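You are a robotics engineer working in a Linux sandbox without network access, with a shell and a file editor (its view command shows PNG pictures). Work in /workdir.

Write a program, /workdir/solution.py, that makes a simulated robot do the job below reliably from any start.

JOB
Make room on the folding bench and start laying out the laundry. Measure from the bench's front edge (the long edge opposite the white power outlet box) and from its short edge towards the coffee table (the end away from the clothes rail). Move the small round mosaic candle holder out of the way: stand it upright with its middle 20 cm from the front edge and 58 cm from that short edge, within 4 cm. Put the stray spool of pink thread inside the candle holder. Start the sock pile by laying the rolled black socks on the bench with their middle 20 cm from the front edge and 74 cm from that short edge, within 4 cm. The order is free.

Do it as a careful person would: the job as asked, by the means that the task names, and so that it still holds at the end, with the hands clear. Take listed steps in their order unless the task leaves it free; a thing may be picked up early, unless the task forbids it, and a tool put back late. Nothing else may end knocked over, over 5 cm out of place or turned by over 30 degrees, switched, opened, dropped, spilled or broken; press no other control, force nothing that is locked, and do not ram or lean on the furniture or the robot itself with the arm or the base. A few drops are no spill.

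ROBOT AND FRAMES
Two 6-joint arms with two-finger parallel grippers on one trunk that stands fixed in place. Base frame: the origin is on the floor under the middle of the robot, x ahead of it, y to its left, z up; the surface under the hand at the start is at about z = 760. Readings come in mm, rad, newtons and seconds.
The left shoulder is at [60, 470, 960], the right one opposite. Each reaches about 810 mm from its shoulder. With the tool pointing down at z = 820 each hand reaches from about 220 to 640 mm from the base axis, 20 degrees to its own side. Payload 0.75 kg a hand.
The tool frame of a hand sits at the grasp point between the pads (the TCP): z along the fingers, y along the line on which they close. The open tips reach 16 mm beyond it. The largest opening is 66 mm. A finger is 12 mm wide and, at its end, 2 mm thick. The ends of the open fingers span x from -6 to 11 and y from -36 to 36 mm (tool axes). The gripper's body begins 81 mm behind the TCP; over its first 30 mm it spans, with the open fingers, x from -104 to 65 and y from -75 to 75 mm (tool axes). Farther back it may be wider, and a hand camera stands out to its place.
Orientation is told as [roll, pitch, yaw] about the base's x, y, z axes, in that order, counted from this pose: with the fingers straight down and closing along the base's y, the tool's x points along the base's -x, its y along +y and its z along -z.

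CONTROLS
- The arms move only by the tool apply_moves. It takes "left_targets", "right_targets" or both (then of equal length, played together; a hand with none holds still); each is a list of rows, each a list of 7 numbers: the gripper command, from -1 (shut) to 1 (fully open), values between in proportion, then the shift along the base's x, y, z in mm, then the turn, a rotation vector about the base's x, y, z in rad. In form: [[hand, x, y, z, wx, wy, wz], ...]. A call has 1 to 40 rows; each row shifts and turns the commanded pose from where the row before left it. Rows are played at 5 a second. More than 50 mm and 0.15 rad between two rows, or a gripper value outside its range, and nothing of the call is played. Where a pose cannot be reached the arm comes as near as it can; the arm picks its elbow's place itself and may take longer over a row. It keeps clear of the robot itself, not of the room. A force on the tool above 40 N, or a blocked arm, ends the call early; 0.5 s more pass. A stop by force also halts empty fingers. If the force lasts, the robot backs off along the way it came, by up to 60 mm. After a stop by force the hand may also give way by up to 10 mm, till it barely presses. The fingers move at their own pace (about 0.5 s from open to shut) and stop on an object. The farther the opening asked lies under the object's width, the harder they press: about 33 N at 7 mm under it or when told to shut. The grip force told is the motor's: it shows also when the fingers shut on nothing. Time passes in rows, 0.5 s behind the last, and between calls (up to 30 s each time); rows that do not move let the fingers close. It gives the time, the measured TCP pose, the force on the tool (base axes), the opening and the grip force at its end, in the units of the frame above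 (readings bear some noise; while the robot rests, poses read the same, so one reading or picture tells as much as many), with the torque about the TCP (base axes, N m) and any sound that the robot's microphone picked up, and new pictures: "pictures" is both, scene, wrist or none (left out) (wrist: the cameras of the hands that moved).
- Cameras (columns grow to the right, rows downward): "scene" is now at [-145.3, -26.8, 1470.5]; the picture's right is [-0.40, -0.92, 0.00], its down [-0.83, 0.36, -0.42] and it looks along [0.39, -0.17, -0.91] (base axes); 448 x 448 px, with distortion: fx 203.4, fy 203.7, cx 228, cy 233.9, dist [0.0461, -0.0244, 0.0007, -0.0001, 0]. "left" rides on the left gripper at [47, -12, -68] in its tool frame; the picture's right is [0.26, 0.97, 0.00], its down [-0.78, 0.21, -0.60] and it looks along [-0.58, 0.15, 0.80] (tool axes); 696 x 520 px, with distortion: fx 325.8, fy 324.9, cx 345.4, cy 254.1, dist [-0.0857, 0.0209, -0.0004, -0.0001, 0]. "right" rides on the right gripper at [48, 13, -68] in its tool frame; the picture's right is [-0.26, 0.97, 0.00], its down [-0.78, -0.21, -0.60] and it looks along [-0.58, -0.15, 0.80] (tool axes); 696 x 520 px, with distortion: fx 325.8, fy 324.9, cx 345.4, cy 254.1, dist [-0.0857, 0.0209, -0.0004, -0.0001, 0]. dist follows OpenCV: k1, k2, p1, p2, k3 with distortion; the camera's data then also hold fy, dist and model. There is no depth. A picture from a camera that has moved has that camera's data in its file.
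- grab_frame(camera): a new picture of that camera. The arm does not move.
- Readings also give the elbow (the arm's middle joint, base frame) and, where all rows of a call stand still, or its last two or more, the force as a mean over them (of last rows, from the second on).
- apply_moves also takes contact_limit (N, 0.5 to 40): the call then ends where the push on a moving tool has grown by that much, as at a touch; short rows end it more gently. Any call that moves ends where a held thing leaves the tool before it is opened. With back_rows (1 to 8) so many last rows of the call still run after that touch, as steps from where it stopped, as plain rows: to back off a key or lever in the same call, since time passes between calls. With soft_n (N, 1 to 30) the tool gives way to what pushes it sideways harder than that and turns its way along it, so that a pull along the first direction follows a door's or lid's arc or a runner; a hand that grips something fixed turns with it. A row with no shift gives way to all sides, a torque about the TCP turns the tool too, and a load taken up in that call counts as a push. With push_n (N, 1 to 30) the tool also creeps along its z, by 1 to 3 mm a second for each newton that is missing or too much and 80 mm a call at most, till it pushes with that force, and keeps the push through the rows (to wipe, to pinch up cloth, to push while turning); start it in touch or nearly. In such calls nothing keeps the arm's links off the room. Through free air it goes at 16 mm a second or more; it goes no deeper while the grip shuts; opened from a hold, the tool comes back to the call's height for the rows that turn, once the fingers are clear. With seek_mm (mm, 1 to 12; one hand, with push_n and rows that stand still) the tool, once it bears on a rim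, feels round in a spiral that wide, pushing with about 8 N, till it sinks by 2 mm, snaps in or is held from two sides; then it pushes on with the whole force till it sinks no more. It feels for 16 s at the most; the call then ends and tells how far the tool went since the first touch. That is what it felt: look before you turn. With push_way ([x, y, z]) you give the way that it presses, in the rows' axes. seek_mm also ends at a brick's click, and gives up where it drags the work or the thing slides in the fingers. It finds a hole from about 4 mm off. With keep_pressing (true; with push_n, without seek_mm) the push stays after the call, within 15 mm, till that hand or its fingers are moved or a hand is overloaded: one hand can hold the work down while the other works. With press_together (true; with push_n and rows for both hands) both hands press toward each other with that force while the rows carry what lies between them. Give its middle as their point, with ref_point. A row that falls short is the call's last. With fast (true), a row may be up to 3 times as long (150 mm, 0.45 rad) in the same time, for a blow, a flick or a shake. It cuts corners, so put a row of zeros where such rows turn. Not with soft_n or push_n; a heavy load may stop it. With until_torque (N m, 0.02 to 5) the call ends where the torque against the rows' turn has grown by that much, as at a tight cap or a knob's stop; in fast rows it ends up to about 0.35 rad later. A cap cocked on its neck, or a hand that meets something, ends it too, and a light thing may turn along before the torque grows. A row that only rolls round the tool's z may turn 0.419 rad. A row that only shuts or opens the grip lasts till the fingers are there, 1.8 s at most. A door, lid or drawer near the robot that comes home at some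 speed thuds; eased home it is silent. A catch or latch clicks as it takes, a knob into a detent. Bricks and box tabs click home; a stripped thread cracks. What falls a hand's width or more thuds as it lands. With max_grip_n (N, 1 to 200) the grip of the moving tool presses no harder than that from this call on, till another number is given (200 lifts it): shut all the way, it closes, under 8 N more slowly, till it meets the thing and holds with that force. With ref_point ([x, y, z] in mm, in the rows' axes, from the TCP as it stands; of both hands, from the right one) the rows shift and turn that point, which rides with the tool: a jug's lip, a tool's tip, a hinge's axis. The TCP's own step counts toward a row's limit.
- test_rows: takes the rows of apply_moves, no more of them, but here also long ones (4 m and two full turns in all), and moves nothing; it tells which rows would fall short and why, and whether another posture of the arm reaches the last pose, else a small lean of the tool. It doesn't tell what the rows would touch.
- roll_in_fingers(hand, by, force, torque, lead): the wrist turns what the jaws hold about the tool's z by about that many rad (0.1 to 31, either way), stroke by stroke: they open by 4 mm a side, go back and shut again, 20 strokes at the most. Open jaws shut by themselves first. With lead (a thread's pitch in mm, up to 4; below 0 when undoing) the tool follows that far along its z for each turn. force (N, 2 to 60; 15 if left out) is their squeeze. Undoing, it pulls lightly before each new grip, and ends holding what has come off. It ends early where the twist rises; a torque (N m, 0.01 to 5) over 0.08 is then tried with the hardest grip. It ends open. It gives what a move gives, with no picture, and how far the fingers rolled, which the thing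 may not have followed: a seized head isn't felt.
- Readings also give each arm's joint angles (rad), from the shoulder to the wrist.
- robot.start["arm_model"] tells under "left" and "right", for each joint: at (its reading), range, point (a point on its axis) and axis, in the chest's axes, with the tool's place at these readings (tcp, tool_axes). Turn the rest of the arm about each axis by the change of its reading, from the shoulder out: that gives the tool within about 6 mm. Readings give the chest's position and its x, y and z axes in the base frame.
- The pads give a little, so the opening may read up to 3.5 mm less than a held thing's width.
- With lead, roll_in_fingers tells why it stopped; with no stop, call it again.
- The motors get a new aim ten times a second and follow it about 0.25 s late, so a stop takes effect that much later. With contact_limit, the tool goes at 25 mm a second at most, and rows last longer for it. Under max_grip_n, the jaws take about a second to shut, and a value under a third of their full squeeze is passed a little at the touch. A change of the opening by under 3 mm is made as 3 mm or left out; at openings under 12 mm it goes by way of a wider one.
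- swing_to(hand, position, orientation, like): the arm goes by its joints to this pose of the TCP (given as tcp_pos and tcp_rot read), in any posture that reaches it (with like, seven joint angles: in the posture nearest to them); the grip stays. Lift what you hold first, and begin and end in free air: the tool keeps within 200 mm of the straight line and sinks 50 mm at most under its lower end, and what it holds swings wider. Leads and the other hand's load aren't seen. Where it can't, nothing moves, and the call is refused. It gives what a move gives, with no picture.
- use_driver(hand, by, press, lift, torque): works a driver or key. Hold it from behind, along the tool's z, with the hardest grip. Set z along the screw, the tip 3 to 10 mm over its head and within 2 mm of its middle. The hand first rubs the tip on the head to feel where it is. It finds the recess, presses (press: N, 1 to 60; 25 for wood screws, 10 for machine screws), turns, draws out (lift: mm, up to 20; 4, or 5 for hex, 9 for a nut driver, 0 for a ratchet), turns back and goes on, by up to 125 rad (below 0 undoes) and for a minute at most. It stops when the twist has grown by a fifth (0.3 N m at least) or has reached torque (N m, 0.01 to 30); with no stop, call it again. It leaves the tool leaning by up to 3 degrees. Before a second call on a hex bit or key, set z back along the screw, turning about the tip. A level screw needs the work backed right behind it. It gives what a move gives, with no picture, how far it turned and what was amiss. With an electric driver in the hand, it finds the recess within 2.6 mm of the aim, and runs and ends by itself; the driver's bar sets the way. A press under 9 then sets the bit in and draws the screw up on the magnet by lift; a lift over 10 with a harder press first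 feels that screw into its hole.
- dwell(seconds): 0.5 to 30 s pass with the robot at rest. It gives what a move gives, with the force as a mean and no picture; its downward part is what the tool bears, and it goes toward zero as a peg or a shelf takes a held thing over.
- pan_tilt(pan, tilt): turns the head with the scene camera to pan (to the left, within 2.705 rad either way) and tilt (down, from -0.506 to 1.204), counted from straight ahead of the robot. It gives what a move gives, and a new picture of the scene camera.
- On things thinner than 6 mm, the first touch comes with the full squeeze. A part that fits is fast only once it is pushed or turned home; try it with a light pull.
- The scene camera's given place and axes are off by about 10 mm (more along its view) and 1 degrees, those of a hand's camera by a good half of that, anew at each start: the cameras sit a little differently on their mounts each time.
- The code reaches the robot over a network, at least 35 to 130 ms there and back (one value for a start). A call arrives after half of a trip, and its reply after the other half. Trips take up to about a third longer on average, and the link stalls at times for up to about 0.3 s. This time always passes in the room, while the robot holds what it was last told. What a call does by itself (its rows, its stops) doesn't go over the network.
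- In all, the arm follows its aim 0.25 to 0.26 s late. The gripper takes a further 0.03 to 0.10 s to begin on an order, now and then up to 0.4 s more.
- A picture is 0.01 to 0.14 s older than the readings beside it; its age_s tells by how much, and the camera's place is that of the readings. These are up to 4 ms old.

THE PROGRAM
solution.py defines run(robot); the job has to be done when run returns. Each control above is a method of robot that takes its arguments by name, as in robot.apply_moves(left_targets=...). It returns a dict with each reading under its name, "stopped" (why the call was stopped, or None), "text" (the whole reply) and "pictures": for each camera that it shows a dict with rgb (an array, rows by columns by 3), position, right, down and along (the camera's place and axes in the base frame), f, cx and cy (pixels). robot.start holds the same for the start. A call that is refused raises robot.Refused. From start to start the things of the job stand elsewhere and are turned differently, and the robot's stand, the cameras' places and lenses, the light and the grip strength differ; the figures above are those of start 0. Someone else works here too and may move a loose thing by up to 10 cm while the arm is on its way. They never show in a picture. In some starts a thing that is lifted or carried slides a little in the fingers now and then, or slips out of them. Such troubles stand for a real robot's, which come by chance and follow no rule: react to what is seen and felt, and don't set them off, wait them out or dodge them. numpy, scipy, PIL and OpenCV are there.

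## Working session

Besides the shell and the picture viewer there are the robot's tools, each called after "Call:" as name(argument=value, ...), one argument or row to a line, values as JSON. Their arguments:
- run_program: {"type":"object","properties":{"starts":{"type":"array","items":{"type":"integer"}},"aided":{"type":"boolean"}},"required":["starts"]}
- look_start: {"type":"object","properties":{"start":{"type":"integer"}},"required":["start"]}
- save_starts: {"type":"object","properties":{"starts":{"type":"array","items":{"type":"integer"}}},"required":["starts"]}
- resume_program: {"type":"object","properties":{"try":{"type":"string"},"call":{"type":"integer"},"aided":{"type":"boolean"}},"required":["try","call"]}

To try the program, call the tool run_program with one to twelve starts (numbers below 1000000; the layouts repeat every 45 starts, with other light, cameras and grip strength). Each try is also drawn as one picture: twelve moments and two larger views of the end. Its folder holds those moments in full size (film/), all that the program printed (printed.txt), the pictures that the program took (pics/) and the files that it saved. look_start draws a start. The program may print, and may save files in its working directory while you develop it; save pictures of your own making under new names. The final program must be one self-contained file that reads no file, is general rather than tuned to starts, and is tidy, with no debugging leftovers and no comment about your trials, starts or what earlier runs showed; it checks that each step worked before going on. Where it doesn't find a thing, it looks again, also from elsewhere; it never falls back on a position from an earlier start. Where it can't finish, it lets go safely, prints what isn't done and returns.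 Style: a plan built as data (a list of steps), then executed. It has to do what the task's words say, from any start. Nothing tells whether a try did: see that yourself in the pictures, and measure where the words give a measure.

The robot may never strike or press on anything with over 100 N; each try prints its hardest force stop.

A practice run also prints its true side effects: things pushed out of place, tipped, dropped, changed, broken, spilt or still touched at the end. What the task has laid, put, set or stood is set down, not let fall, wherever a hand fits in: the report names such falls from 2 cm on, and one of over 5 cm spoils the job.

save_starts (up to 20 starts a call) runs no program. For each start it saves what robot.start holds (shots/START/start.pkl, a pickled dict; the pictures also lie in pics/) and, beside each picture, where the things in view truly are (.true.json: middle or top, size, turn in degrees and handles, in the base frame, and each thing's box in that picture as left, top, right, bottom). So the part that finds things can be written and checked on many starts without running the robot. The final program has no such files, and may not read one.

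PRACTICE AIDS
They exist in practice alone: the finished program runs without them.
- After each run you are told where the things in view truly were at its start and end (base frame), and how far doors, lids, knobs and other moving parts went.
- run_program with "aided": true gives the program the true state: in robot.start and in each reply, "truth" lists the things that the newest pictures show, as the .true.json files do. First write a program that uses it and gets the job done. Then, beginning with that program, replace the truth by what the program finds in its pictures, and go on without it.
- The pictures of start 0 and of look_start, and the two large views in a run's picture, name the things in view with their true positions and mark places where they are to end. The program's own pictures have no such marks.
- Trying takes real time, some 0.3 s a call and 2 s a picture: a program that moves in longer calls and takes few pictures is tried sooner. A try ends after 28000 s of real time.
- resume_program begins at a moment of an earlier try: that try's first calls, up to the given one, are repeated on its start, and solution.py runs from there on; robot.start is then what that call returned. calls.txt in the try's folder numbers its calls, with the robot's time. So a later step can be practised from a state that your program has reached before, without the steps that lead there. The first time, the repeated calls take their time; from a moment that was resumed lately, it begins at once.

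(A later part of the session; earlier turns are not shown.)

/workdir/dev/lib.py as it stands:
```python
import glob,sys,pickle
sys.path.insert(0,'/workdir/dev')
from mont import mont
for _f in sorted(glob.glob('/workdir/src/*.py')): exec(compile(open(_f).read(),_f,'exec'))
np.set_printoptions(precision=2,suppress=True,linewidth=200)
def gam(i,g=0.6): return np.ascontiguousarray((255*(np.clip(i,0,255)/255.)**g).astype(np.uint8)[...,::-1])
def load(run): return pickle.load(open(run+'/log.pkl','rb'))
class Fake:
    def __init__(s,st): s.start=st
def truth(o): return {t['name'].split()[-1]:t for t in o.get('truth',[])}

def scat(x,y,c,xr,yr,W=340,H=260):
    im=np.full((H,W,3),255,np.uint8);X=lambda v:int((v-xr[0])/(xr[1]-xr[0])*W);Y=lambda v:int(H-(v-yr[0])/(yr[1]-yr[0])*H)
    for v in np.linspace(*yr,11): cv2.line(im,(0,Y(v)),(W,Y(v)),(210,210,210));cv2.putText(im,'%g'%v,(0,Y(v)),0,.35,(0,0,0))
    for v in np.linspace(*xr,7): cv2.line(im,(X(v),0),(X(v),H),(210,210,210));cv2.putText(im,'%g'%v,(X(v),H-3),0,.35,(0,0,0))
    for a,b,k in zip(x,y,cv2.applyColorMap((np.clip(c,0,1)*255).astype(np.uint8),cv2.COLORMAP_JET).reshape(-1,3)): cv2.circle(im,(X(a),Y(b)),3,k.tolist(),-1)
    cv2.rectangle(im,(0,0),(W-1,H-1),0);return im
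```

```bash
cd /workdir && sed -n 700,1264p solution.py | head -c 29500
```

```text
        return place + axes @ self.mount[0], axes @ self.mount[1]

    def view(self, picture):
        view = View(picture, *self.seat(self.arm.joints + self.arm.offsets))
        place, axes = self.arm.pose()
        for side in (-1, 1):
            view.hide(place + np.vstack([finger_corners(side, self.arm.width, back) for back in (0, 70)]) @ axes.T, 2)
        return view

    def adjust(self, marks, sightings):
        """Fits the joints' offsets and the places of the sighted tops to all that has been seen."""
        def misfit(guess):
            gaps = [guess[:6] / self.SPREAD]
            for mark, joints, seen in sightings:
                position, axes = self.seat(joints + guess[:6])
                expected = (np.r_[guess[6:].reshape(-1, 2)[mark], marks[mark][2]] - position) @ axes
                distance = np.linalg.norm(seen)
                gaps.append(np.cross(expected, seen / distance) / (0.3 + distance / 250))
                if distance < self.SIZE_RANGE:
                    gaps.append([np.arcsinh((np.linalg.norm(expected) - distance) / (distance / 105) ** 2)])
            for joints, rays in self.edge_sightings:
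                position, axes = self.seat(joints + guess[:6])
                normal = unit(np.cross(self.bench.corner - position, self.bench.ways[0]))
                gaps.append(np.arcsinh(rays @ axes.T @ normal / 0.012))
            return np.concatenate(gaps)

        guess = np.r_[self.arm.offsets, np.ravel([mark[:2] for mark in marks])]
        return least_squares(misfit, guess, x_scale=np.r_[self.SPREAD, [10] * 2 * len(marks)], max_nfev=8)

    def note_edge(self, view):
        """Takes in the stretch of the bench's front edge that a view shows."""
        along, across = self.bench.measure(view.position)
        rays = edge_rays(view, self.bench.point(along - 100, 0), self.bench.point(along + 350, 0),
                         -self.bench.ways[1], 20 if self.edge_sightings else 45)
        if across < 20 or len(rays) < 16:
            return
        along, across = self.bench.measure(view.drop(view.position + rays @ view.axes.T, BENCH_Z)).T
        rays = rays[np.abs(np.polyval(siegelslopes(across, along)[:2], along) - across) < 1.5]
        if len(rays) >= 16:
            self.edge_sightings = self.edge_sightings[-7:] + [(self.arm.joints, rays[[1, -2]])]
            self.arm.offsets = self.adjust(self.marks, self.sightings).x[:6]

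    def note_top(self, name, seen):
        """Takes in a sighting of a round top, given in camera axes, and tells where that top is."""
        height = BENCH_Z + HEIGHT[name]
        position, axes = self.seat(self.arm.joints + self.arm.offsets)
        moved = self.marks + [np.r_[(position + axes @ seen)[:2], height]], len(self.marks), 9.0
        options = [moved] + ([(self.marks, self.latest[name], 0.0)] if name in self.latest else [])
        fits = [(self.adjust(marks, self.sightings + [(mark, self.arm.joints, seen)]), marks, mark, doubt)
                for marks, mark, doubt in options]
        fit, marks, mark, _ = min(fits, key=lambda option: option[0].cost + option[3])
        self.sightings = self.sightings[-24:] + [(mark, self.arm.joints, seen)]
        self.marks = [np.r_[spot, old[2]] for spot, old in zip(fit.x[6:].reshape(-1, 2), marks)]
        self.latest[name], self.arm.offsets = mark, fit.x[:6]
        position, axes = self.seat(self.arm.joints + self.arm.offsets)
        sight = axes @ seen
        return position + sight * (height - position[2]) / sight[2]


# ---- Grips and ways ----

WALL_GRIP_REACH = 705.0  # how far from its shoulder a hand takes the holder well
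RELEASE_SLANT = 0.65  # the fingers' slant at which the pinched holder hangs upright
PAD_MIDDLE = 3.5  # the middle of a fingertip, along the tool's x
SPOOL_BITE = 5.0  # how far the fingertips reach down the standing spool
CARRY_HEIGHT = 28.0

Handling = namedtuple("Handling", "squeeze least_width release_width")
HANDLING = {HOLDER: Handling(200, 1.2, 10.0), SPOOL: Handling(200, 15.0, 44.0), SOCKS: Handling(14, 8.0, OPEN)}


def wall_grip(mouth, azimuth, side, slant):
    """The holder is wider than the jaws, so they pinch its sloping wall with one finger in the mouth.

    The more the fingers slant, the less deep they fit in, and the closer to the wall the inner one must keep.
    """
    axes = tool_axes(azimuth + side * np.pi / 2, roll=-side * slant)
    depth, aside = 26 - 17 * slant, 8 * slant - 4.5
    return mouth + 20.5 * level(azimuth) - UP + axes @ [-PAD_MIDDLE, -side * aside, depth - TIP], axes


def tip_grip(point, heading, lean, bite=0.0):
    """The pose that has a point between the fingers, this far behind their ends."""
    axes = tool_axes(heading, lean)
    return point - axes @ [PAD_MIDDLE, 0, TIP - bite], axes


def hook_path(centre, axis):
    """The way of a hook that dips in over the upper lip of the tipped holder and rolls it upright."""
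    tilt, outward = np.arccos(axis[2]), level(heading_of(axis))
    rolled = np.linspace(0, tilt - 0.12, 5)[:, None]
    lip = tilt - rolled - np.arctan2(MOUTH_RADIUS, MOUTH_OFFSET)
    path = centre + 10 * outward + BALL_RADIUS * ((np.sin(lip) - rolled) * outward + np.cos(lip) * UP)
    return [path[0] + 10 * outward + 50 * UP, path[0] + 6 * outward, *path[1:]]


def carried(pose, start, end, angle):
    """The hand's pose once what it holds has gone from start to end and turned about the vertical."""
    spin = turn(UP * angle)
    return end + spin @ (pose[0] - start), spin @ pose[1]


def crowding(pose, others):
    """A cost for how deep the hand would be in the other things."""
    centres, radii = hand_balls(*pose)
    cost = 0.0
    for name, place in others.items():
        gaps = np.linalg.norm(centres - np.r_[place[:2], BENCH_Z + HEIGHT[name] / 2], axis=-1) - radii - RADIUS[name]
        cost += np.clip(-gaps.min(), 0, 25)
    return cost


def free_place(name, goal, leeway, others):
    """The place close to a goal that leaves room between a thing and the others."""
    choices = grid(goal, leeway, 4).reshape(-1, 3)
    gaps = np.full(len(choices), 25.0)
    for other, place in others.items():
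        gaps = np.minimum(gaps, apart(choices, place) - RADIUS[name] - RADIUS[other])
    if gaps.max() < 4:
        raise Trouble("there is no room to set it down")
    return choices[np.argmax(gaps - 0.3 * apart(choices, goal))]


def route(name, start, end, others):
    """A point on the way and a lift that take a load round the other things, or else over them."""
    vias = grid((start + end) / 2, 160, 16).reshape(-1, 3)
    paths = np.concatenate([np.linspace(start, vias, 25), np.linspace(vias, end, 25)])
    lifts = np.full(len(vias), CARRY_HEIGHT)
    costs = apart(start, vias) + apart(vias, end) + 0.01 * apart(vias, (start + end) / 2)
    for other, place in others.items():
        gaps = apart(paths, place) - RADIUS[name] - RADIUS[other]
        blocked = gaps.min(0) < min(14, gaps[0, 0] - 1, gaps[-1, 0] - 1)
        lifts = np.maximum(lifts, blocked * (HEIGHT[other] + 20))
        costs += 4 * np.clip(35 - gaps.min(0), 0, 21)
    best = np.argmin(costs + 5 * lifts)
    return vias[best], lifts[best]


# ---- The steps ----

class Worker:
    """Does the steps of the plan with one hand at a time, and keeps track of where things were last seen."""

    HEAD_VIEWS = np.array([(-1.3, 1.2), (-1.3, 0.6), (-0.8, 0.9), (-0.1, 0.7), (-0.3, 1.2)])  # pan and tilt
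    # Spots in the strip of bare wood along the front edge, between the two arms.
    BARE_SPOTS = {"right": [(700, 120), (600, 150), (800, 100), (500, 150)],
                  "left": [(880, 110), (820, 110), (950, 110)]}
    WORK_SPOT = (800, 150)

    def __init__(self, robot):
        self.robot = robot
        self.arms, self.eyes = {side: Arm(robot, side) for side in ("right", "left")}, {}
        self.arm = self.arms["right"]
        self.bench = self.view = self.held = self.grip_pose = None
        self.head_pictures = []
        self.places, self.axes = {}, {}

    @property
    def eye(self):
        return self.eyes[self.arm.side]

    # Moving about

    def bearing(self, place):
        return heading_of(place - self.arm.shoulder)

    def easiest(self, options, poses, cost, others=None):
        """Of several ways to do something, the one whose poses strain the arm least and keep off other things."""
        strains = [sum(self.arm.strain(*pose) + crowding(pose, others or {}) for pose in poses(*option))
                   + cost(*option) for option in options]
        if min(strains) > 40:
            raise Trouble("a place is out of reach")
        return options[int(np.argmin(strains))]

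    def hover(self, place, height, swing=0.0):
        """Brings the hand's camera to where it sees a place well."""
        heading = self.bearing(place)

        def poses(back, lean):
            axes = tool_axes(heading, lean) @ turn(-swing * UP)
            return [(np.r_[place[:2], BENCH_Z + height] - back * level(heading), axes)]

        options = [((height - 60) * np.tan(lean + ahead), lean)
                   for lean in np.arange(0, 1.0, 0.15) for ahead in (0, 0.2)]
        best = self.easiest(options, poses, lambda back, lean: lean + back / 100)
        self.rise()
        self.arm.move(*poses(*best)[0], OPEN, step=40)

    def rise(self):
        """Draws the hand back along its fingers till it is over everything on the bench."""
        place, axes = self.arm.pose()
        if place[2] < BENCH_Z + 110:
            self.arm.shift(-axes[:, 2] * min((BENCH_Z + 125 - place[2]) / -axes[2, 2], 130), 12)

    def clear_hands(self):
        self.rise()
        for arm in self.arms.values():
            if not arm.is_parked():
                arm.park()

    def hands_are_clear(self):
        return all(arm.is_parked() for arm in self.arms.values())

    def use_hand(self, side):
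        """Goes on with this hand, once the other one is out of its way."""
        if side != self.arm.side:
            self.clear_hands()
            self.arm = self.arms[side]

    # Looking

    def measure_bench(self):
        """Looks over the bench with the head camera, from slightly other angles each time."""
        for pan, tilt in self.HEAD_VIEWS - 0.02 * len(self.head_pictures):
            self.head_pictures.append(self.robot.pan_tilt(pan=float(pan), tilt=float(tilt))["pictures"]["scene"])
        self.bench = find_bench(self.head_pictures)

    def bench_is_measured(self):
        return self.bench is not None

    def seat_camera(self):
        """Finds how the hand's camera sits, by the fingers as they show against the wood."""
        eye, pictures = Eye(self.arm, self.bench), []
        for spot in self.BARE_SPOTS[self.arm.side]:
            self.hover(self.bench.point(*spot), 170)
            pictures.append(eye.picture())
            if eye.find_mount(pictures):
                self.eyes[self.arm.side] = eye
                self.look(picture=pictures[-1])
                return
        raise Trouble("the fingers do not show clearly")

    def camera_is_seated(self):
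        return self.arm.side in self.eyes

    def look(self, sought=None, picture=None):
        """Notes the things that the hand's camera shows, and tells whether the sought one, even fallen, is there."""
        picture = picture or self.eye.picture()
        self.eye.note_edge(self.eye.view(picture))
        view = self.eye.view(picture)
        near = view.drop(view.position + view.rays([view.lens[0, 2], 150])[0], BENCH_Z + 40)
        area = near, min(1.2 * np.linalg.norm(near - view.position), 320), self.bench
        seen = set()
        for name in RINGS:
            top = name != self.held and find_top(view, name, *area)
            found = None
            if top and not self.is_in_holder(name, top[0]):
                centre, scale, shows_well = top
                sight = (centre - view.position) @ view.axes / scale
                found = self.eye.note_top(name, sight) if shows_well else centre, UP
                view = self.eye.view(picture)
            elif name == sought:
                found = FALLEN[name](view, *area)
            if found and not self.is_in_holder(name, found[0]):
                self.places[name], self.axes[name] = found
                seen.add(name)
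        found = self.held != SOCKS and find_socks(view, *area)
        if found and not self.is_in_holder(SOCKS, found[0]):
            self.places[SOCKS], self.axes[SOCKS] = found
            seen.add(SOCKS)
        self.view = view
        return sought in seen

    def is_in_holder(self, name, place):
        return name != HOLDER and self.is_near(HOLDER, place, 40)

    def is_upright(self, name):
        return self.axes[name][2] == 1

    def is_near(self, name, place, distance):
        return name in self.places and apart(self.places[name], place) < distance

    def others(self, name):
        return {other: place for other, place in self.places.items() if other != name}

    def sweep(self, near):
        """Takes the camera over all of the bench that is within reach, nearest places first, pausing at each."""
        places = self.arm.places_in_range(150)
        places = places[self.bench.holds(places, -30)]
        for place in places[np.argsort(apart(places, near))]:
            self.hover(place, 210)
            yield

    def survey(self):
        """Looks over the bench till each of the things has been seen."""
        for _ in self.sweep(self.bench.point(*self.WORK_SPOT)):
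            self.look()
            if self.all_are_seen():
                return

    def all_are_seen(self):
        return len(self.places) == len(HANDLING)

    def find(self, name):
        """Looks for a thing where it was last seen and then all over, and ends hovering over it."""
        def is_there():
            self.hover(self.places[name], 150)
            return self.look(name)

        if name in self.places and is_there():
            return self.places[name]
        for _ in self.sweep(self.places.get(name, self.bench.point(*self.WORK_SPOT))):
            if self.look(name) and is_there():
                return self.places[name]
        self.places.pop(name, None)
        raise Trouble(f"the {name} cannot be found")

    # Handling

    def pick(self, name, grip, stages):
        """Closes in on a thing along the fingers, with a look at each stage, and grips it."""
        for back, opening in stages:
            aim, axis = self.places[name], self.axes[name]
            place, axes = grip(aim)
            self.arm.move(place - back * axes[:, 2], axes, opening, step=25)
            if not (self.look(name) and self.is_near(name, aim, 6 + back / 5) and abs(axis @ self.axes[name]) > 0.9):
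                raise Trouble(f"the {name} is no longer where it was")
        self.grasp(name, *grip(self.places[name]))

    def grasp(self, name, place, axes):
        """Makes the last move in, once more if the soft joints miss it, and shuts the fingers."""
        self.arm.move(place, axes, step=9, touching=True)
        if 3.5 < self.arm.miss(place) < 9:
            self.arm.move(place, axes, touching=True)
        if self.arm.miss(place) > 9:
            raise Trouble(f"the fingers do not get round the {name}")
        self.arm.jaws(0, rows=5, max_grip_n=HANDLING[name].squeeze)
        self.held, self.grip_pose = name, self.arm.pose()
        self.check_grip()

    def check_grip(self):
        if self.arm.width < HANDLING[self.held].least_width:
            raise Trouble(f"the {self.held} is not in the fingers")

    def carry(self, pose, end, angles=np.arange(-2.0, 2.1, 0.25)):
        """Takes the held thing low over the bench; gives the hand's pose that would set it down."""
        start = self.places[self.held]
        end = np.r_[end[:2], start[2]]
        via, lift = route(self.held, start, end, self.others(self.held))
        part = apart(start, via) / (apart(start, via) + apart(via, end) + 1e-6)
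        legs = [(via + lift * UP, part), (end + lift * UP, 1), (end, 1)]

        def poses(angle):
            return [carried(pose, start, point, share * angle) for point, share in legs]

        angle, = self.easiest(np.c_[angles], poses, lambda angle: 0.3 * angle ** 2, self.others(self.held))
        self.arm.move(pose[0] + lift * UP, self.arm.pose()[1], step=12)
        self.check_grip()
        for waypoint in poses(angle)[:-1]:
            self.arm.move(*waypoint, step=24)
            self.check_grip()
        self.places[self.held] = end
        return poses(angle)[-1]

    def set_down(self, place, axes):
        """Lowers the held thing till it rests, lets go and backs off, flatter than slanted fingers point."""
        self.arm.lower(place, axes, np.arange(14.0, -2 if self.held == SOCKS else -16, -3))
        name, self.held = self.held, None
        self.arm.jaws(HANDLING[name].release_width, max_grip_n=200)
        self.arm.shift(-20 * unit(axes[:, 2] * [1, 1, 0.55]), 4)
        self.rise()

    def let_go(self):
        """After a mishap: sets down what is still held, and gets the hand out from among the things."""
        if self.held:
            place, axes = self.arm.pose()
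            lift = (place - self.grip_pose[0]) * UP
            holding = self.arm.width >= HANDLING[self.held].least_width
            if holding and lift[2] > CARRY_HEIGHT + 15:
                place, axes = self.grip_pose[0] + lift, self.grip_pose[1]
                self.arm.move(place, axes, step=24)
            self.places[self.held] = np.r_[place[:2], self.places[self.held][2]]
            if holding:
                self.set_down(place - lift, axes)
            self.held = None
        self.rise()
        self.arm.unwind()

    # The job

    def is_at(self, name, *spot):
        """Whether a thing is seen, upright, well within the tolerance of its spot on the bench."""
        goal = self.bench.point(*spot)
        if not self.is_near(name, goal, 60):
            return False
        self.find(name)
        return self.is_near(name, goal, 20) and (name == SOCKS or self.is_upright(name))

    def stand_holder(self, name, *spot):
        mouth = self.find(name)
        if not self.is_upright(name):
            self.right_holder()
        elif apart(mouth, self.arm.shoulder) > max(WALL_GRIP_REACH, apart(mouth, self.arms["left"].shoulder)):
            self.pass_holder()
        else:
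            self.move_holder(free_place(name, self.bench.point(*spot), 8, self.others(name)))

    def pass_holder(self):
        """The left hand brings the holder along the bench to where the right one can take it."""
        self.use_hand("left")
        if not self.camera_is_seated():
            self.seat_camera()
        from_end, _ = self.bench.measure(self.find(HOLDER))
        if self.is_upright(HOLDER):
            self.move_holder(free_place(HOLDER, self.bench.point(from_end - 150, 100), 28, self.others(HOLDER)))

    def move_holder(self, goal):
        mouth = self.places[HOLDER]
        options = [(self.bearing(mouth) + swing, side, slant) for swing in np.arange(-2.0, 2.1, 0.25)
                   for side in (-1, 1) for slant in np.arange(0.58, 1.0, 0.06)]
        azimuth, side, slant = self.easiest(options, lambda *way: [wall_grip(mouth, *way)],
                                            lambda *way: 90 * (way[2] - 0.58) ** 2)
        self.pick(HOLDER, lambda top: wall_grip(top, azimuth, side, slant), [(65, 40), (36, 26 - 16 * slant)])
        hanging = self.arm.pose()[0], wall_grip(mouth, azimuth, side, RELEASE_SLANT)[1]
        self.set_down(*self.carry(hanging, goal))

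    def right_holder(self):
        """Looks round the tipped holder for its mouth, and rolls it back onto its foot with the shut fingers."""
        for ahead, swing in ((0, 0), (50, -1.7), (-50, 0), (50, 1.7)):
            ball = self.places[HOLDER]
            self.hover(ball + ahead * level(self.bearing(ball)), 150, swing)
            if self.look(HOLDER) and self.axes[HOLDER] @ unit(self.view.position - ball) > 0.42:
                break
        else:
            del self.places[HOLDER]
            raise Trouble("the mouth of the tipped candle holder does not show")
        if self.axes[HOLDER][2] > 0.85:
            return
        path, heading = hook_path(self.places[HOLDER], self.axes[HOLDER]), self.bearing(ball)

        def poses(lean):
            return [tip_grip(point, heading, lean, 18) for point in path]

        first, *rest = poses(*self.easiest(np.c_[-0.4:0.9:0.1], poses, lambda lean: 40 * lean ** 2))
        self.arm.move(*first, 0)
        for pose in rest:
            self.arm.move(*pose, step=6, touching=True)
        self.places[HOLDER] = path[-1]

    def stand_spool(self):
        """Takes the lying spool by its waist with slanted fingers, swings it upright and stands it on bare wood."""
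        middle, along, others = self.places[SPOOL], heading_of(self.axes[SPOOL]), self.others(SPOOL)
        stand = free_place(HOLDER, self.bench.point(*self.WORK_SPOT), 60, others) + HEIGHT[SPOOL] / 2 * UP

        def poses(heading, lean, swing):
            return [tip_grip(middle + 70 * UP, heading, lean, 7), tip_grip(middle, heading, lean, 7),
                    tip_grip(stand + CARRY_HEIGHT * UP, heading + swing / 2, 0, 7),
                    tip_grip(stand, heading + swing, lean - np.sign(lean) * np.pi / 2, 7)]

        options = [(along + flip, lean, swing) for flip in (0, np.pi) for lean in (-0.75, -0.6, 0.6, 0.75)
                   for swing in np.arange(-2.0, 2.1, 0.25)]
        heading, lean, swing = self.easiest(options, poses, lambda _, lean, swing: swing ** 2 - 9 * abs(lean), others)
        above, (place, axes), _, upright = poses(heading, lean, swing)
        self.arm.move(*above, step=25)
        self.arm.move(place + 20 * UP, axes, step=25)
        self.grasp(SPOOL, place, axes)
        self.carry(tip_grip(middle, heading, 0, 7), stand, [swing / 2])
        self.arm.move(upright[0] + CARRY_HEIGHT * UP, upright[1])
        self.set_down(*upright)

    def put_spool(self):
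        if not self.is_upright(HOLDER):
            raise Trouble("the candle holder is not upright")
        self.find(SPOOL)
        if self.is_upright(SPOOL):
            self.sink_spool(*self.fetch_spool())
        else:
            self.stand_spool()

    def fetch_spool(self):
        """Takes the spool by its top flange to beside the holder; gives the hand's pose, counted from that flange."""
        top, mouth = self.places[SPOOL], self.places[HOLDER]
        heading = self.bearing(top)

        def poses(lean):
            return [tip_grip(place + 30 * UP, self.bearing(place), lean) for place in (top, mouth)]

        lean, = self.easiest(np.c_[0:1.1:0.1], poses, lambda lean: 10 * lean)
        self.pick(SPOOL, lambda top: tip_grip(top - SPOOL_BITE * UP, heading, lean), [(50, 60), (20, 48)])
        top, mouth, (place, axes) = self.places[SPOOL], self.places[HOLDER], self.arm.pose()
        self.places[SPOOL] = top - axes[:, 1] * ((top - place) @ axes[:, 1])  # the jaws have centred it
        place, axes = self.carry((place, axes), mouth + 85 * level(heading_of(top - mouth)))
        return place - self.places[SPOOL], axes

    def sink_spool(self, hold, axes):
        """Sights the mouth past the held spool, and lowers the spool in till the fingers are at the rim."""
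        mouth, above = self.places[HOLDER], HEIGHT[SPOOL] + 20
        self.arm.move(np.r_[self.places[SPOOL][:2], mouth[2] + above] + hold, axes, step=20)
        self.arm.move(mouth + hold + above * axes[:, 2] / axes[2, 2] - 42 * axes[:, 1], axes, step=20)
        if not (self.look(HOLDER) and self.is_upright(HOLDER) and self.is_near(HOLDER, mouth, 25)):
            raise Trouble("the candle holder is no longer where it was")
        self.check_grip()
        level_with_rim = self.places[HOLDER] + hold
        self.arm.move(level_with_rim + above * UP, axes, step=15)
        tips_clear = SPOOL_BITE + 1.5 + 5 * np.hypot(*axes[:2, 2])
        if self.arm.lower(level_with_rim, axes, [50, 41, 31, 19, tips_clear]) > tips_clear + 10:
            self.arm.move(level_with_rim + above * UP, axes, step=8)
            raise Trouble("the spool does not go into the candle holder")
        for height in tips_clear + np.array([0, 5, 10]):  # higher, if the rim keeps the jaws from opening
            self.arm.move(level_with_rim + height * UP, axes, touching=True)
            self.arm.jaws(32)
            self.arm.jaws(18)
            if self.arm.width < 21:
                break
        self.held = None
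        del self.places[SPOOL]
        self.rise()

    def spool_is_in(self):
        mouth = self.find(HOLDER)
        elsewhere = SPOOL in self.places and not self.is_in_holder(SPOOL, self.places[SPOOL])
        return self.is_upright(HOLDER) and not elsewhere and shows_spool(self.view, mouth)

    def lay_socks(self, name, *spot):
        middle, others = self.find(name), self.others(name)
        goal = free_place(name, self.bench.point(*spot), 8, others)

        def grip(middle, heading, lean):
            along = self.axes[name] * (self.axes[name] @ level(heading))
            return tip_grip(middle - 15 * UP, heading_of(along), lean)

        options = [(heading_of(flip * self.axes[name]), lean) for flip in (-1, 1) for lean in np.arange(-0.6, 0.7, 0.1)]
        way = self.easiest(options, lambda *way: [grip(middle, *way)], lambda _, lean: 10 * lean ** 2, others)
        self.pick(name, lambda middle: grip(middle, *way), [(100, OPEN), (60, OPEN)])
        self.set_down(*self.carry(self.arm.pose(), goal))


# ---- The plan ----

Step = namedtuple("Step", "words act check arguments attempts needs")

CLEAR = Step("take the hands away", Worker.clear_hands, Worker.hands_are_clear, (), 2, None)
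MEASURE = Step("measure the bench", Worker.measure_bench, Worker.bench_is_measured, (), 3, None)
CALIBRATE = Step("calibrate the hand camera", Worker.seat_camera, Worker.camera_is_seated, (), 2, MEASURE)
SURVEY = Step("see all three things", Worker.survey, Worker.all_are_seen, (), 1, CALIBRATE)
JOB = [
    Step("stand the candle holder in its place", Worker.stand_holder, Worker.is_at, (HOLDER, 580, 200), 5, CALIBRATE),
    Step("put the spool into the candle holder", Worker.put_spool, Worker.spool_is_in, (), 5, CALIBRATE),
    Step("lay the socks in their place", Worker.lay_socks, Worker.is_at, (SOCKS, 740, 200), 5, CALIBRATE),
]
# A step whose check holds is passed over, so the second round only mends what is undone or was disturbed.
PLAN = [CLEAR, MEASURE, CALIBRATE, SURVEY, *JOB, *JOB, CLEAR]


def carry_out(worker, step):
    """Does a step over till its check holds, and tells whether it does."""
    for attempt in range(step.attempts + 1):
        try:
            worker.let_go()
            worker.use_hand("right")
            if step.check(worker, *step.arguments):
                return True
            if attempt < step.attempts:
                step.act(worker, *step.arguments)
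        except (Trouble, worker.robot.Refused) as trouble:
            print(f"While trying to {step.words}: {trouble}")
    return False


def run(robot):
    worker, done = Worker(robot), {}
    for step in PLAN:
        done[step] = (step.needs is None or done[step.needs]) and carry_out(worker, step)
    undone = [step.words for step in done if not done[step]]
    print("Not done: " + "; ".join(undone) if undone else "All done.")
```

Call:
run_program(
  starts=[35,36,37,38,39,40,41,42,43,44],
)

```text
start 35: the program ran to its end; ended at 155 s after 105 calls; force stops 0; side effects: none; picture: runs/028_start35/film.png
truly, at the start (base frame, mm): mosaic candle holder middle [557.0, 23.0, 794.0], turned -104.0 degrees; front of the bench top [318.0, -177.0, 760.0], turned -135.0 degrees; thread spool middle [535.0, -177.0, 781.0], turned -49.0 degrees; rolled socks middle [304.0, -130.0, 781.0]; washcloth middle [443.0, -426.0, 766.0], its own corners [[452.0, -259.0, 763.0], [277.0, -497.0, 763.0], [311.0, -464.0, 769.0], [544.0, -292.0, 763.0]], 59% lying open
truly, at the end (base frame, mm): mosaic candle holder middle [317.0, -277.0, 794.0], turned -35.0 degrees; front of the bench top [318.0, -177.0, 760.0], turned -135.0 degrees; thread spool middle [316.0, -273.0, 786.0], turned -55.0 degrees; rolled socks middle [432.0, -162.0, 781.0]; washcloth middle [443.0, -426.0, 766.0], its own corners [[452.0, -259.0, 763.0], [277.0, -497.0, 763.0], [311.0, -464.0, 769.0], [544.0, -292.0, 763.0]], 59% lying open
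While trying to stand the candle holder in its place: the candle holder is no longer where it was
While trying to stand the candle holder in its place: stopped in row 8 (right hand): the held thing left the tool; the commanded pose is now the measured one
All done.

start 36: the program ran to its end; ended at 126 s after 90 calls; force stops 0; side effects: none; picture: runs/028_start36/film.png
truly, at the start (base frame, mm): mosaic candle holder middle [437.0, -7.0, 794.0], turned -138.0 degrees; front of the bench top [318.0, -177.0, 760.0], turned -135.0 degrees; thread spool middle [606.0, -77.0, 781.0], turned -152.0 degrees; rolled socks middle [304.0, -130.0, 781.0]
truly, at the end (base frame, mm): mosaic candle holder middle [311.0, -284.0, 794.0], turned 159.0 degrees; front of the bench top [318.0, -177.0, 760.0], turned -135.0 degrees; thread spool middle [312.0, -284.0, 786.0], turned -96.0 degrees; rolled socks middle [424.0, -174.0, 781.0]; washcloth middle [443.0, -426.0, 766.0], its own corners [[452.0, -259.0, 763.0], [277.0, -497.0, 763.0], [311.0, -464.0, 769.0], [544.0, -292.0, 763.0]], 59% lying open
All done.

start 37: the program ran to its end; ended at 123 s after 90 calls; force stops 0; side effects: none; picture: runs/028_start37/film.png
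truly, at the start (base frame, mm): mosaic candle holder middle [371.0, -49.0, 794.0], turned -48.0 degrees; front of the bench top [318.0, -177.0, 760.0], turned -135.0 degrees; thread spool middle [612.0, -98.0, 781.0], turned 85.0 degrees; rolled socks middle [304.0, -130.0, 781.0]; washcloth middle [443.0, -426.0, 766.0], its own corners [[452.0, -259.0, 763.0], [277.0, -497.0, 763.0], [311.0, -464.0, 769.0], [544.0, -292.0, 763.0]], 59% lying open
truly, at the end (base frame, mm): mosaic candle holder middle [320.0, -280.0, 794.0], turned -47.0 degrees; front of the bench top [318.0, -177.0, 760.0], turned -135.0 degrees; thread spool middle [320.0, -280.0, 780.0], turned 128.0 degrees; rolled socks middle [431.0, -166.0, 781.0]; washcloth middle [443.0, -426.0, 766.0], its own corners [[452.0, -259.0, 763.0], [277.0, -497.0, 763.0], [311.0, -464.0, 769.0], [544.0, -292.0, 763.0]], 59% lying open
All done.

start 38: the program ran to its end; ended at 131 s after 95 calls; force stops 0; side effects: none; picture: runs/028_start38/film.png
truly, at the start (base frame, mm): mosaic candle holder middle [491.0, -98.0, 794.0], turned 80.0 degrees; front of the bench top [247.0, -247.0, 760.0], turned -135.0 degrees; thread spool middle [404.0, -274.0, 781.0], turned 64.0 degrees; rolled socks middle [234.0, -201.0, 781.0]; washcloth middle [372.0, -497.0, 766.0], its own corners [[381.0, -330.0, 763.0], [207.0, -568.0, 763.0], [240.0, -535.0, 769.0], [474.0, -363.0, 763.0]], 59% lying open
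truly, at the end (base frame, mm): mosaic candle holder middle [244.0, -346.0, 794.0], turned 23.0 degrees; front of the bench top [247.0, -247.0, 760.0], turned -135.0 degrees; thread spool middle [246.0, -346.0, 786.0], turned 65.0 degrees; rolled socks middle [355.0, -229.0, 781.0]; washcloth middle [372.0, -497.0, 766.0], its own corners [[381.0, -330.0, 763.0], [207.0, -568.0, 763.0], [240.0, -535.0, 769.0], [474.0, -363.0, 763.0]], 59% lying open
While trying to stand the candle holder in its place: the candle holder is no longer where it was
All done.

start 39: the program ran to its end; ended at 123 s after 88 calls; force stops 0; side effects: none; picture: runs/028_start39/film.png
truly, at the start (base frame, mm): mosaic candle holder middle [411.0, -87.0, 794.0], turned 35.0 degrees; front of the bench top [318.0, -247.0, 760.0], turned -135.0 degrees; thread spool middle [612.0, -173.0, 781.0], turned -147.0 degrees; rolled socks middle [304.0, -201.0, 781.0]; washcloth middle [443.0, -497.0, 766.0], its own corners [[452.0, -330.0, 763.0], [277.0, -568.0, 763.0], [311.0, -535.0, 769.0], [544.0, -363.0, 763.0]], 59% lying open
truly, at the end (base frame, mm): mosaic candle holder middle [316.0, -356.0, 794.0], turned 30.0 degrees; front of the bench top [318.0, -247.0, 760.0], turned -135.0 degrees; thread spool middle [320.0, -356.0, 786.0], turned 153.0 degrees; rolled socks middle [428.0, -240.0, 781.0]; washcloth middle [443.0, -497.0, 766.0], its own corners [[452.0, -330.0, 763.0], [277.0, -568.0, 763.0], [311.0, -535.0, 769.0], [544.0, -363.0, 763.0]], 59% lying open
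All done.

start 40: the program ran to its end; ended at 130 s after 92 calls; force stops 0; side effects: none; picture: runs/028_start40/film.png
truly, at the start (base frame, mm): mosaic candle holder middle [368.0, 10.0, 794.0], turned -139.0 degrees; front of the bench top [354.0, -141.0, 760.0], turned -135.0 degrees; thread spool middle [549.0, -144.0, 781.0], turned 51.0 degrees; rolled socks middle [340.0, -95.0, 781.0]
truly, at the end (base frame, mm): mosaic candle holder middle [352.0, -245.0, 794.0], turned 175.0 degrees; front of the bench top [354.0, -141.0, 760.0], turned -135.0 degrees; thread spool middle [352.0, -244.0, 786.0], turned 36.0 degrees; rolled socks middle [463.0, -132.0, 781.0]; washcloth middle [478.0, -391.0, 766.0], its own corners [[487.0, -224.0, 763.0], [313.0, -462.0, 763.0], [346.0, -429.0, 769.0], [580.0, -257.0, 763.0]], 59% lying open
All done.

start 41: the program ran to its end; ended at 195 s after 138 calls; force stops 0; side effects: none; picture: runs/028_start41/film.png
truly, at the start (base frame, mm): mosaic candle holder middle [375.0, -253.0, 794.0], turned -132.0 degrees; front of the bench top [247.0, -247.0, 760.0], turned -135.0 degrees; thread spool middle [538.0, -142.0, 781.0], turned 167.0 degrees; rolled socks middle [234.0, -201.0, 781.0]; washcloth middle [372.0, -497.0, 766.0], its own corners [[381.0, -330.0, 763.0], [207.0, -568.0, 763.0], [240.0, -535.0, 769.0], [474.0, -363.0, 763.0]], 59% lying open
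truly, at the end (base frame, mm): mosaic candle holder middle [238.0, -358.0, 794.0], turned -163.0 degrees; front of the bench top [247.0, -247.0, 760.0], turned -135.0 degrees; thread spool middle [238.0, -359.0, 786.0], turned 30.0 degrees; rolled socks middle [355.0, -243.0, 781.0]; washcloth middle [372.0, -497.0, 766.0], its own corners [[381.0, -330.0, 763.0], [207.0, -568.0, 763.0], [240.0, -535.0, 769.0], [474.0, -363.0, 763.0]], 59% lying open
While trying to put the spool into the candle holder: stopped in row 7 (right hand): the held thing left the tool; the commanded pose is now the measured one
While trying to put the spool into the candle holder: the thread spool is no longer where it was
All done.

start 42: the program ran to its end; ended at 134 s after 93 calls; force stops 0; side effects: none; picture: runs/028_start42/film.png
truly, at the start (base frame, mm): mosaic candle holder middle [400.0, -40.0, 794.0], turned -116.0 degrees; front of the bench top [318.0, -177.0, 760.0], turned -135.0 degrees; thread spool middle [565.0, -110.0, 781.0], turned 158.0 degrees; rolled socks middle [304.0, -130.0, 781.0]; washcloth middle [443.0, -426.0, 766.0], its own corners [[452.0, -259.0, 763.0], [277.0, -497.0, 763.0], [311.0, -464.0, 769.0], [544.0, -292.0, 763.0]], 59% lying open
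truly, at the end (base frame, mm): mosaic candle holder middle [325.0, -275.0, 794.0], turned -144.0 degrees; front of the bench top [318.0, -177.0, 760.0], turned -135.0 degrees; thread spool middle [321.0, -271.0, 786.0], turned 94.0 degrees; rolled socks middle [435.0, -162.0, 781.0]; washcloth middle [443.0, -426.0, 766.0], its own corners [[452.0, -259.0, 763.0], [277.0, -497.0, 763.0], [311.0, -464.0, 769.0], [544.0, -292.0, 763.0]], 59% lying open
All done.

start 43: the program ran to its end; ended at 151 s after 101 calls; force stops 0; side effects: none; picture: runs/028_start43/film.png
truly, at the start (base frame, mm): mosaic candle holder middle [288.0, -78.0, 794.0], turned -57.0 degrees; front of the bench top [247.0, -247.0, 760.0], turned -135.0 degrees; thread spool middle [569.0, -122.0, 781.0], turned 24.0 degrees; rolled socks middle [234.0, -201.0, 781.0]; washcloth middle [372.0, -497.0, 766.0], its own corners [[381.0, -330.0, 763.0], [207.0, -568.0, 763.0], [240.0, -535.0, 769.0], [474.0, -363.0, 763.0]], 59% lying open
truly, at the end (base frame, mm): mosaic candle holder middle [237.0, -349.0, 794.0], turned -77.0 degrees; front of the bench top [247.0, -247.0, 760.0], turned -135.0 degrees; thread spool middle [238.0, -350.0, 786.0], turned -67.0 degrees; rolled socks middle [345.0, -241.0, 781.0]; washcloth middle [372.0, -497.0, 766.0], its own corners [[381.0, -330.0, 763.0], [207.0, -568.0, 763.0], [240.0, -535.0, 769.0], [474.0, -363.0, 763.0]], 59% lying open
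While trying to put the spool into the candle holder: the thread spool is no longer where it was
All done.

start 44: the program ran to its end; ended at 1088 s after 780 calls; force stops 0; side effects: none; picture: runs/028_start44/film.png
truly, at the start (base frame, mm): mosaic candle holder middle [293.0, -83.0, 794.0], turned -116.0 degrees; front of the bench top [247.0, -247.0, 760.0], turned -135.0 degrees; thread spool middle [558.0, -163.0, 781.0], turned -40.0 degrees; rolled socks middle [234.0, -201.0, 781.0]; washcloth middle [372.0, -497.0, 766.0], its own corners [[381.0, -330.0, 763.0], [207.0, -568.0, 763.0], [240.0, -535.0, 769.0], [474.0, -363.0, 763.0]], 59% lying open
truly, at the end (base frame, mm): mosaic candle holder middle [248.0, -345.0, 794.0], turned 176.0 degrees; front of the bench top [247.0, -247.0, 760.0], turned -135.0 degrees; rolled socks middle [358.0, -235.0, 781.0]; washcloth middle [372.0, -497.0, 766.0], its own corners [[381.0, -330.0, 763.0], [207.0, -568.0, 763.0], [240.0, -535.0, 769.0], [474.0, -363.0, 763.0]], 59% lying open
While trying to put the spool into the candle holder: stopped in row 5 (right hand): the held thing left the tool; the commanded pose is now the measured one
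While trying to put the spool into the candle holder: the thread spool cannot be found
While trying to put the spool into the candle holder: the thread spool cannot be found
While trying to put the spool into the candle holder: the thread spool cannot be found
While trying to put the spool into the candle holder: the thread spool cannot be found
While trying to put the spool into the candle holder: the thread spool cannot be found
While trying to put the spool into the candle holder: the thread spool cannot be found
While trying to put the spool into the candle holder: the thread spool cannot be found
While trying to put the spool into the candle holder: the thread spool cannot be found
While trying to put the spool into the candle holder: the thread spool cannot be found
Not done: put the spool into the candle holder
```

View /workdir/runs/028_start44/film.png

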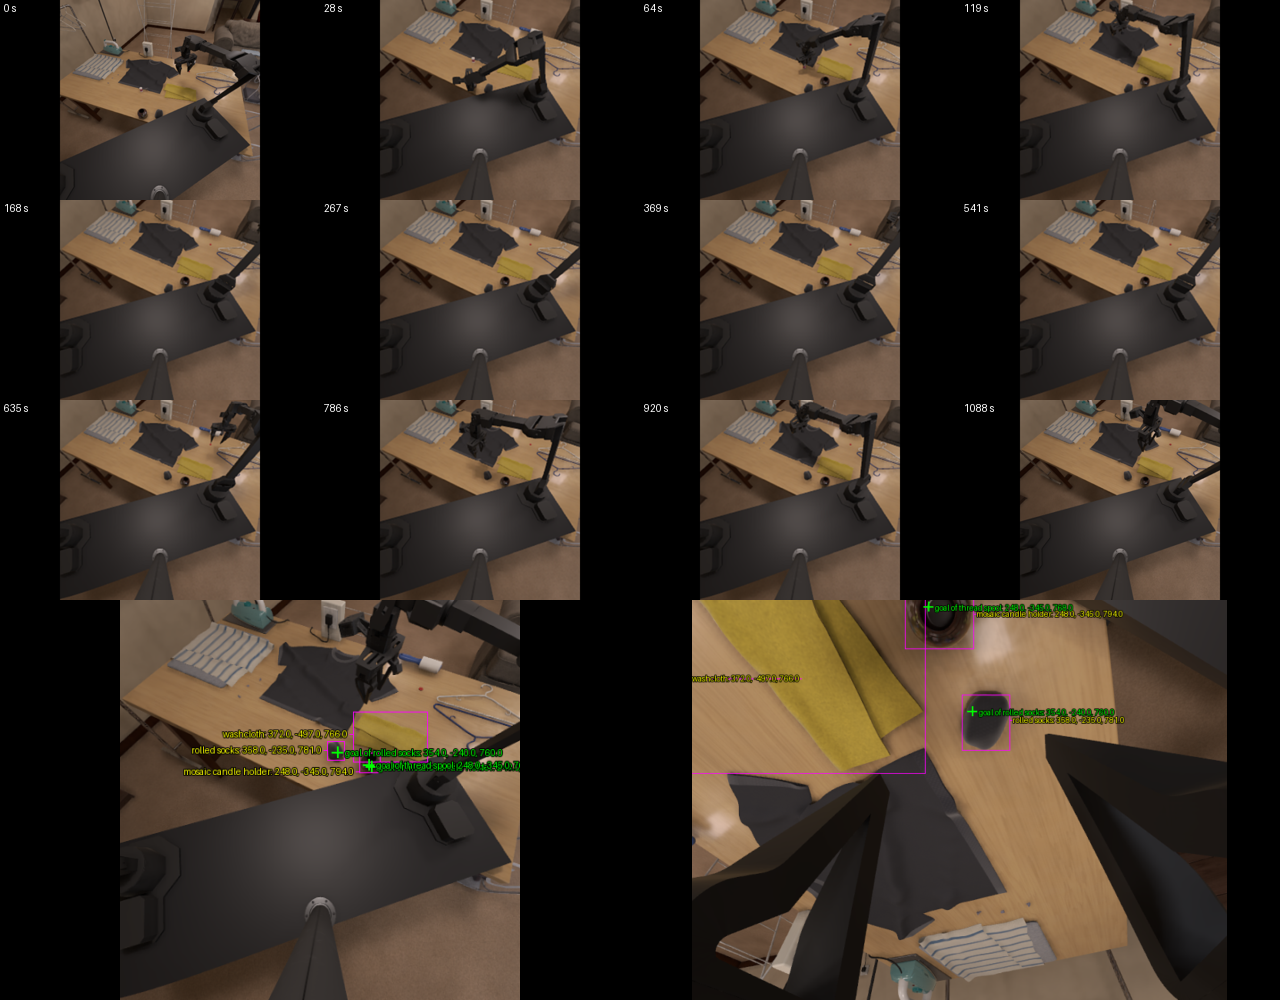

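```bash
cd /workdir && ls runs/028_start44 runs/028_start44/film && ls runs/028_start44/pics | grep png | head -60 && sed -n 40,90p runs/028_start44/calls.txt; cat dev/pp.py; ls dev
```

```text
runs/028_start44:
calls.txt
film
film.png
pics
printed.txt
solution.py

runs/028_start44/film:
00_0s.png
01_28s.png
02_64s.png
03_119s.png
04_168s.png
05_267s.png
06_369s.png
07_541s.png
08_635s.png
09_786s.png
10_920s.png
11_1088s.png
000_left.png
000_right.png
000_scene.png
003_scene.png
004_scene.png
005_scene.png
006_scene.png
007_scene.png
009_right.png
012_right.png
014_right.png
016_right.png
019_right.png
021_right.png
043_right.png
046_right.png
048_right.png
050_right.png
053_right.png
063_right.png
065_right.png
067_right.png
070_right.png
072_right.png
074_right.png
077_right.png
079_right.png
081_right.png
084_right.png
086_right.png
089_right.png
091_right.png
094_right.png
096_right.png
099_right.png
101_right.png
103_right.png
106_right.png
108_right.png
111_right.png
113_right.png
116_right.png
118_right.png
121_right.png
123_right.png
125_right.png
128_right.png
130_right.png
132_right.png
135_right.png
137_right.png
139_right.png
141_right.png
144_right.png
146_right.png
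148_right.png
151_right.png
153_right.png
155_right.png
157_right.png
40 53.4 s apply_moves
41 53.5 s grab_frame
42 55.4 s apply_moves
43 55.4 s grab_frame
44 57.1 s apply_moves
45 57.1 s grab_frame
46 58.9 s apply_moves
47 60.6 s apply_moves
48 62.0 s apply_moves
49 64.0 s apply_moves
50 65.9 s apply_moves
51 68.0 s apply_moves
52 69.9 s apply_moves
53 70.0 s grab_frame
54 71.8 s apply_moves
55 71.8 s grab_frame
56 73.4 s apply_moves
57 73.5 s grab_frame
58 75.7 s apply_moves
59 75.7 s grab_frame
60 78.1 s apply_moves
61 78.2 s grab_frame
62 80.3 s apply_moves
63 80.3 s grab_frame
64 83.4 s apply_moves
65 83.5 s grab_frame
66 85.8 s apply_moves
67 85.8 s grab_frame
68 88.0 s apply_moves
69 88.1 s grab_frame
70 90.1 s apply_moves
71 90.1 s grab_frame
72 92.9 s apply_moves
73 93.0 s grab_frame
74 96.8 s apply_moves
75 96.8 s grab_frame
76 100.2 s apply_moves
77 100.2 s grab_frame
78 104.5 s apply_moves
79 104.6 s grab_frame
80 106.5 s apply_moves
81 106.5 s grab_frame
82 110.5 s apply_moves
83 110.6 s grab_frame
84 113.3 s apply_moves
85 113.3 s grab_frame
86 115.9 s apply_moves
87 116.0 s grab_frame
88 119.4 s apply_moves
89 119.4 s grab_frame
90 122.0 s apply_moves
from lib import *
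ims=[]
for arg in sys.argv[2:]:
    run,ids=arg.split(':');L=load(glob.glob(f'runs/{run}')[0])
    for i in map(int,ids.split(',')):
        for c,p in L[i][2]['pictures'].items():
            im=gam(p['rgb'],.65);cv2.putText(im,run[-2:]+':'+str(i),(5,510),0,1.3,(0,255,0),3);ims.append(im)
w=int(sys.argv[1]);mont(ims,min(len(ims),1600//w),w,'view/a.png')
base.py
bdrop.sh
build.sh
cal.py
drop.py
ed.py
exp_cal.py
exp_g.py
exp_h.py
final.py
geo.py
lag.pkl
lib.py
mkviews.py
mont.py
o.sh
obs.pkl
pics.py
pp.py
rec.py
st.py
summ.py
t1.py
t10.py
t11.py
t12.py
t13.py
t14.py
t15.py
t16.py
t17.py
t18.py
t19.py
t2.py
t20.py
t21.py
t22.py
t23.py
t24.py
t25.py
t26.py
t27.py
t28.py
t29.py
t3.py
t30.py
t31.py
t32.py
t33.py
t34.py
t35.py
t36.py
t37.py
t38.py
t39.py
t4.py
t40.py
t41.py
t42.py
t43.py
t44.py
t45.py
t46.py
t47.py
t48.py
t49.py
t5.py
t50.py
t51.py
t52.py
t53.py
t54.py
t55.py
t56.py
t57.py
t6.py
t60.py
t61.py
t62.py
t7.py
t8.py
t9.py
vw.py
w.sh
```

```bash
cd /workdir && cat dev/lib.py && cat dev/build.sh dev/w.sh dev/o.sh dev/ed.py dev/final.py && ls src && cat dev/rec.py && cat runs/028_start44/pics/063_right.json; python3 - <<'E'
import cv2,numpy as np
ids=[53,63,65,67,70,72,74,77,79]
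ims=[cv2.resize(cv2.imread(f'runs/028_start44/pics/{i:03d}_right.png'),(522,390),interpolation=cv2.INTER_AREA) for i in ids]
for i,im in zip(ids,ims): cv2.putText(im,str(i),(5,380),0,1,(0,255,0),2)
cv2.imwrite('view/s44.png',np.vstack([np.hstack(ims[k:k+3]) for k in (0,3,6)]))
E
```

```text
import glob,sys,pickle
sys.path.insert(0,'/workdir/dev')
from mont import mont
for _f in sorted(glob.glob('/workdir/src/*.py')): exec(compile(open(_f).read(),_f,'exec'))
np.set_printoptions(precision=2,suppress=True,linewidth=200)
def gam(i,g=0.6): return np.ascontiguousarray((255*(np.clip(i,0,255)/255.)**g).astype(np.uint8)[...,::-1])
def load(run): return pickle.load(open(run+'/log.pkl','rb'))
class Fake:
    def __init__(s,st): s.start=st
def truth(o): return {t['name'].split()[-1]:t for t in o.get('truth',[])}

def scat(x,y,c,xr,yr,W=340,H=260):
    im=np.full((H,W,3),255,np.uint8);X=lambda v:int((v-xr[0])/(xr[1]-xr[0])*W);Y=lambda v:int(H-(v-yr[0])/(yr[1]-yr[0])*H)
    for v in np.linspace(*yr,11): cv2.line(im,(0,Y(v)),(W,Y(v)),(210,210,210));cv2.putText(im,'%g'%v,(0,Y(v)),0,.35,(0,0,0))
    for v in np.linspace(*xr,7): cv2.line(im,(X(v),0),(X(v),H),(210,210,210));cv2.putText(im,'%g'%v,(X(v),H-3),0,.35,(0,0,0))
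    for a,b,k in zip(x,y,cv2.applyColorMap((np.clip(c,0,1)*255).astype(np.uint8),cv2.COLORMAP_JET).reshape(-1,3)): cv2.circle(im,(X(a),Y(b)),3,k.tolist(),-1)
    cv2.rectangle(im,(0,0),(W-1,H-1),0);return im
cd /workdir; cat src/*.py dev/rec.py > solution.py && python3 -c "import solution"
cd /workdir; grep -HE "While|Not done" runs/$1_*/out.txt | sed 's/While trying to//; s/put the spool into the candle holder/SPOOL/; s/stand the candle holder in its place/HOLDER/; s/lay the socks in their place/SOCKS/; s/.out.txt//' | cut -c10-140; echo all done: $(grep -l "All done" runs/$1_*/out.txt | wc -l)
for d in runs/$1_*; do echo -n "${d#*start}:$(grep STEP $d/out.txt | awk '{printf substr($3,1,2) "."}') "; done; echo
#!/bin/bash
# o.sh run lo hi [grep -v pattern]
awk -F'[][]' -v lo=$2 -v hi=$3 '$2>=lo && $2<=hi' /workdir/runs/$1/out.txt | grep -vE "${4:-zzzz}" | sed 's/  */ /g; s/\[ /[/g; s/\. / /g; s/\.\]/]/g; s/\.0,/,/g; s/\.0\]/]/g;s/ \]/]/g' | cut -c1-170
def edit(p,*pairs):
    p='/workdir/src/'+p;s=open(p).read()
    for a,b in pairs:
        if isinstance(a,tuple):
            i=s.index(a[0]);j=s.index(a[1],i) if a[1] else len(s);s=s[:i]+b+s[j:]
        else:
            assert s.count(a)==1,(p,a,s.count(a));s=s.replace(a,b)
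    open(p,'w').write(s)
import glob,re,os
heads={'20_view':'Cameras','25_sight':'Outlines: the fingers and round tops','26_things':'Recognising the three things','27_bench':'Measuring the bench','28_fallen':'Recognising things that have tipped over','30_arm':'The arms and their cameras','50_grips':'Grips and ways','60_work':'The steps','70_plan':'The plan'}
parts=[]
for f in sorted(glob.glob('/workdir/src/*.py')):
    t='\n'.join(l for l in open(f).read().split('\n') if '#DBG' not in l).strip('\n')
    h=heads.get(os.path.basename(f)[:-3])
    parts.append((f'# ---- {h} ----\n\n' if h else '')+t)
open('/workdir/solution.py','w').write('\n\n\n'.join(parts)+'\n')
10_head.py
20_view.py
25_sight.py
26_things.py
27_bench.py
28_fallen.py
30_arm.py
40_eye.py
50_grips.py
60_work.py
70_plan.py

import pickle
np.set_printoptions(precision=2,suppress=True,linewidth=200)
class Rec:
    def __init__(s,robot):
        s.r=robot; s.log=[('start',{},robot.start)]; s.start=robot.start; s.Refused=robot.Refused; s.last=robot.start
    def __getattr__(s,n):
        f=getattr(s.r,n)
        def g(**k):
            o=f(**k); s.log.append((n,k,o)); s.last=o
            return o
        return g
    def save(s): pickle.dump(s.log,open('log.pkl','wb'))
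import builtins
_out=[]
def print(*a): _out.append('[%d] '%(len(_rec.log)-1)+' '.join(str(x) for x in a))
_run=run
def run(robot):
    global _rec
    _rec=Rec(robot); _out.clear()
    try: _run(_rec)
    finally:
        _rec.save(); open('out.txt','w').write('\n'.join(_out).replace('np.float64','').replace('array','')+'\n')
def _tr(n):
    for _,_,o in reversed(_rec.log):
        for t in o.get('truth',[]):
            if t['name'].endswith(n): return t
def err(n,p):
    t=_tr(n)
    return None if t is None else (p[:2]-t['centre'][:2]).round()
def snap(w,tag):
    if 'truth' not in w.robot.start: return
    w.eye.picture();print('SNAP',tag,'w',w.arm.width,'tcp',w.arm.pose()[0].round(),*[(t['centre'],t.get('tilt')) for t in map(_tr,(HOLDER,SPOOL,SOCKS)) if t])
{"position": [198.5, -361.8, 973.6], "right": [-0.3164, 0.9483, 0.0245], "down": [0.7634, 0.2392, 0.6], "along": [0.5631, 0.2086, -0.7996], "f": 325.8, "cx": 345.4, "cy": 254.1, "fy": 324.9, "dist": [-0.0857, 0.0209, -0.0004, -0.0001, 0], "model": "radial", "age_s": 0.024}
```

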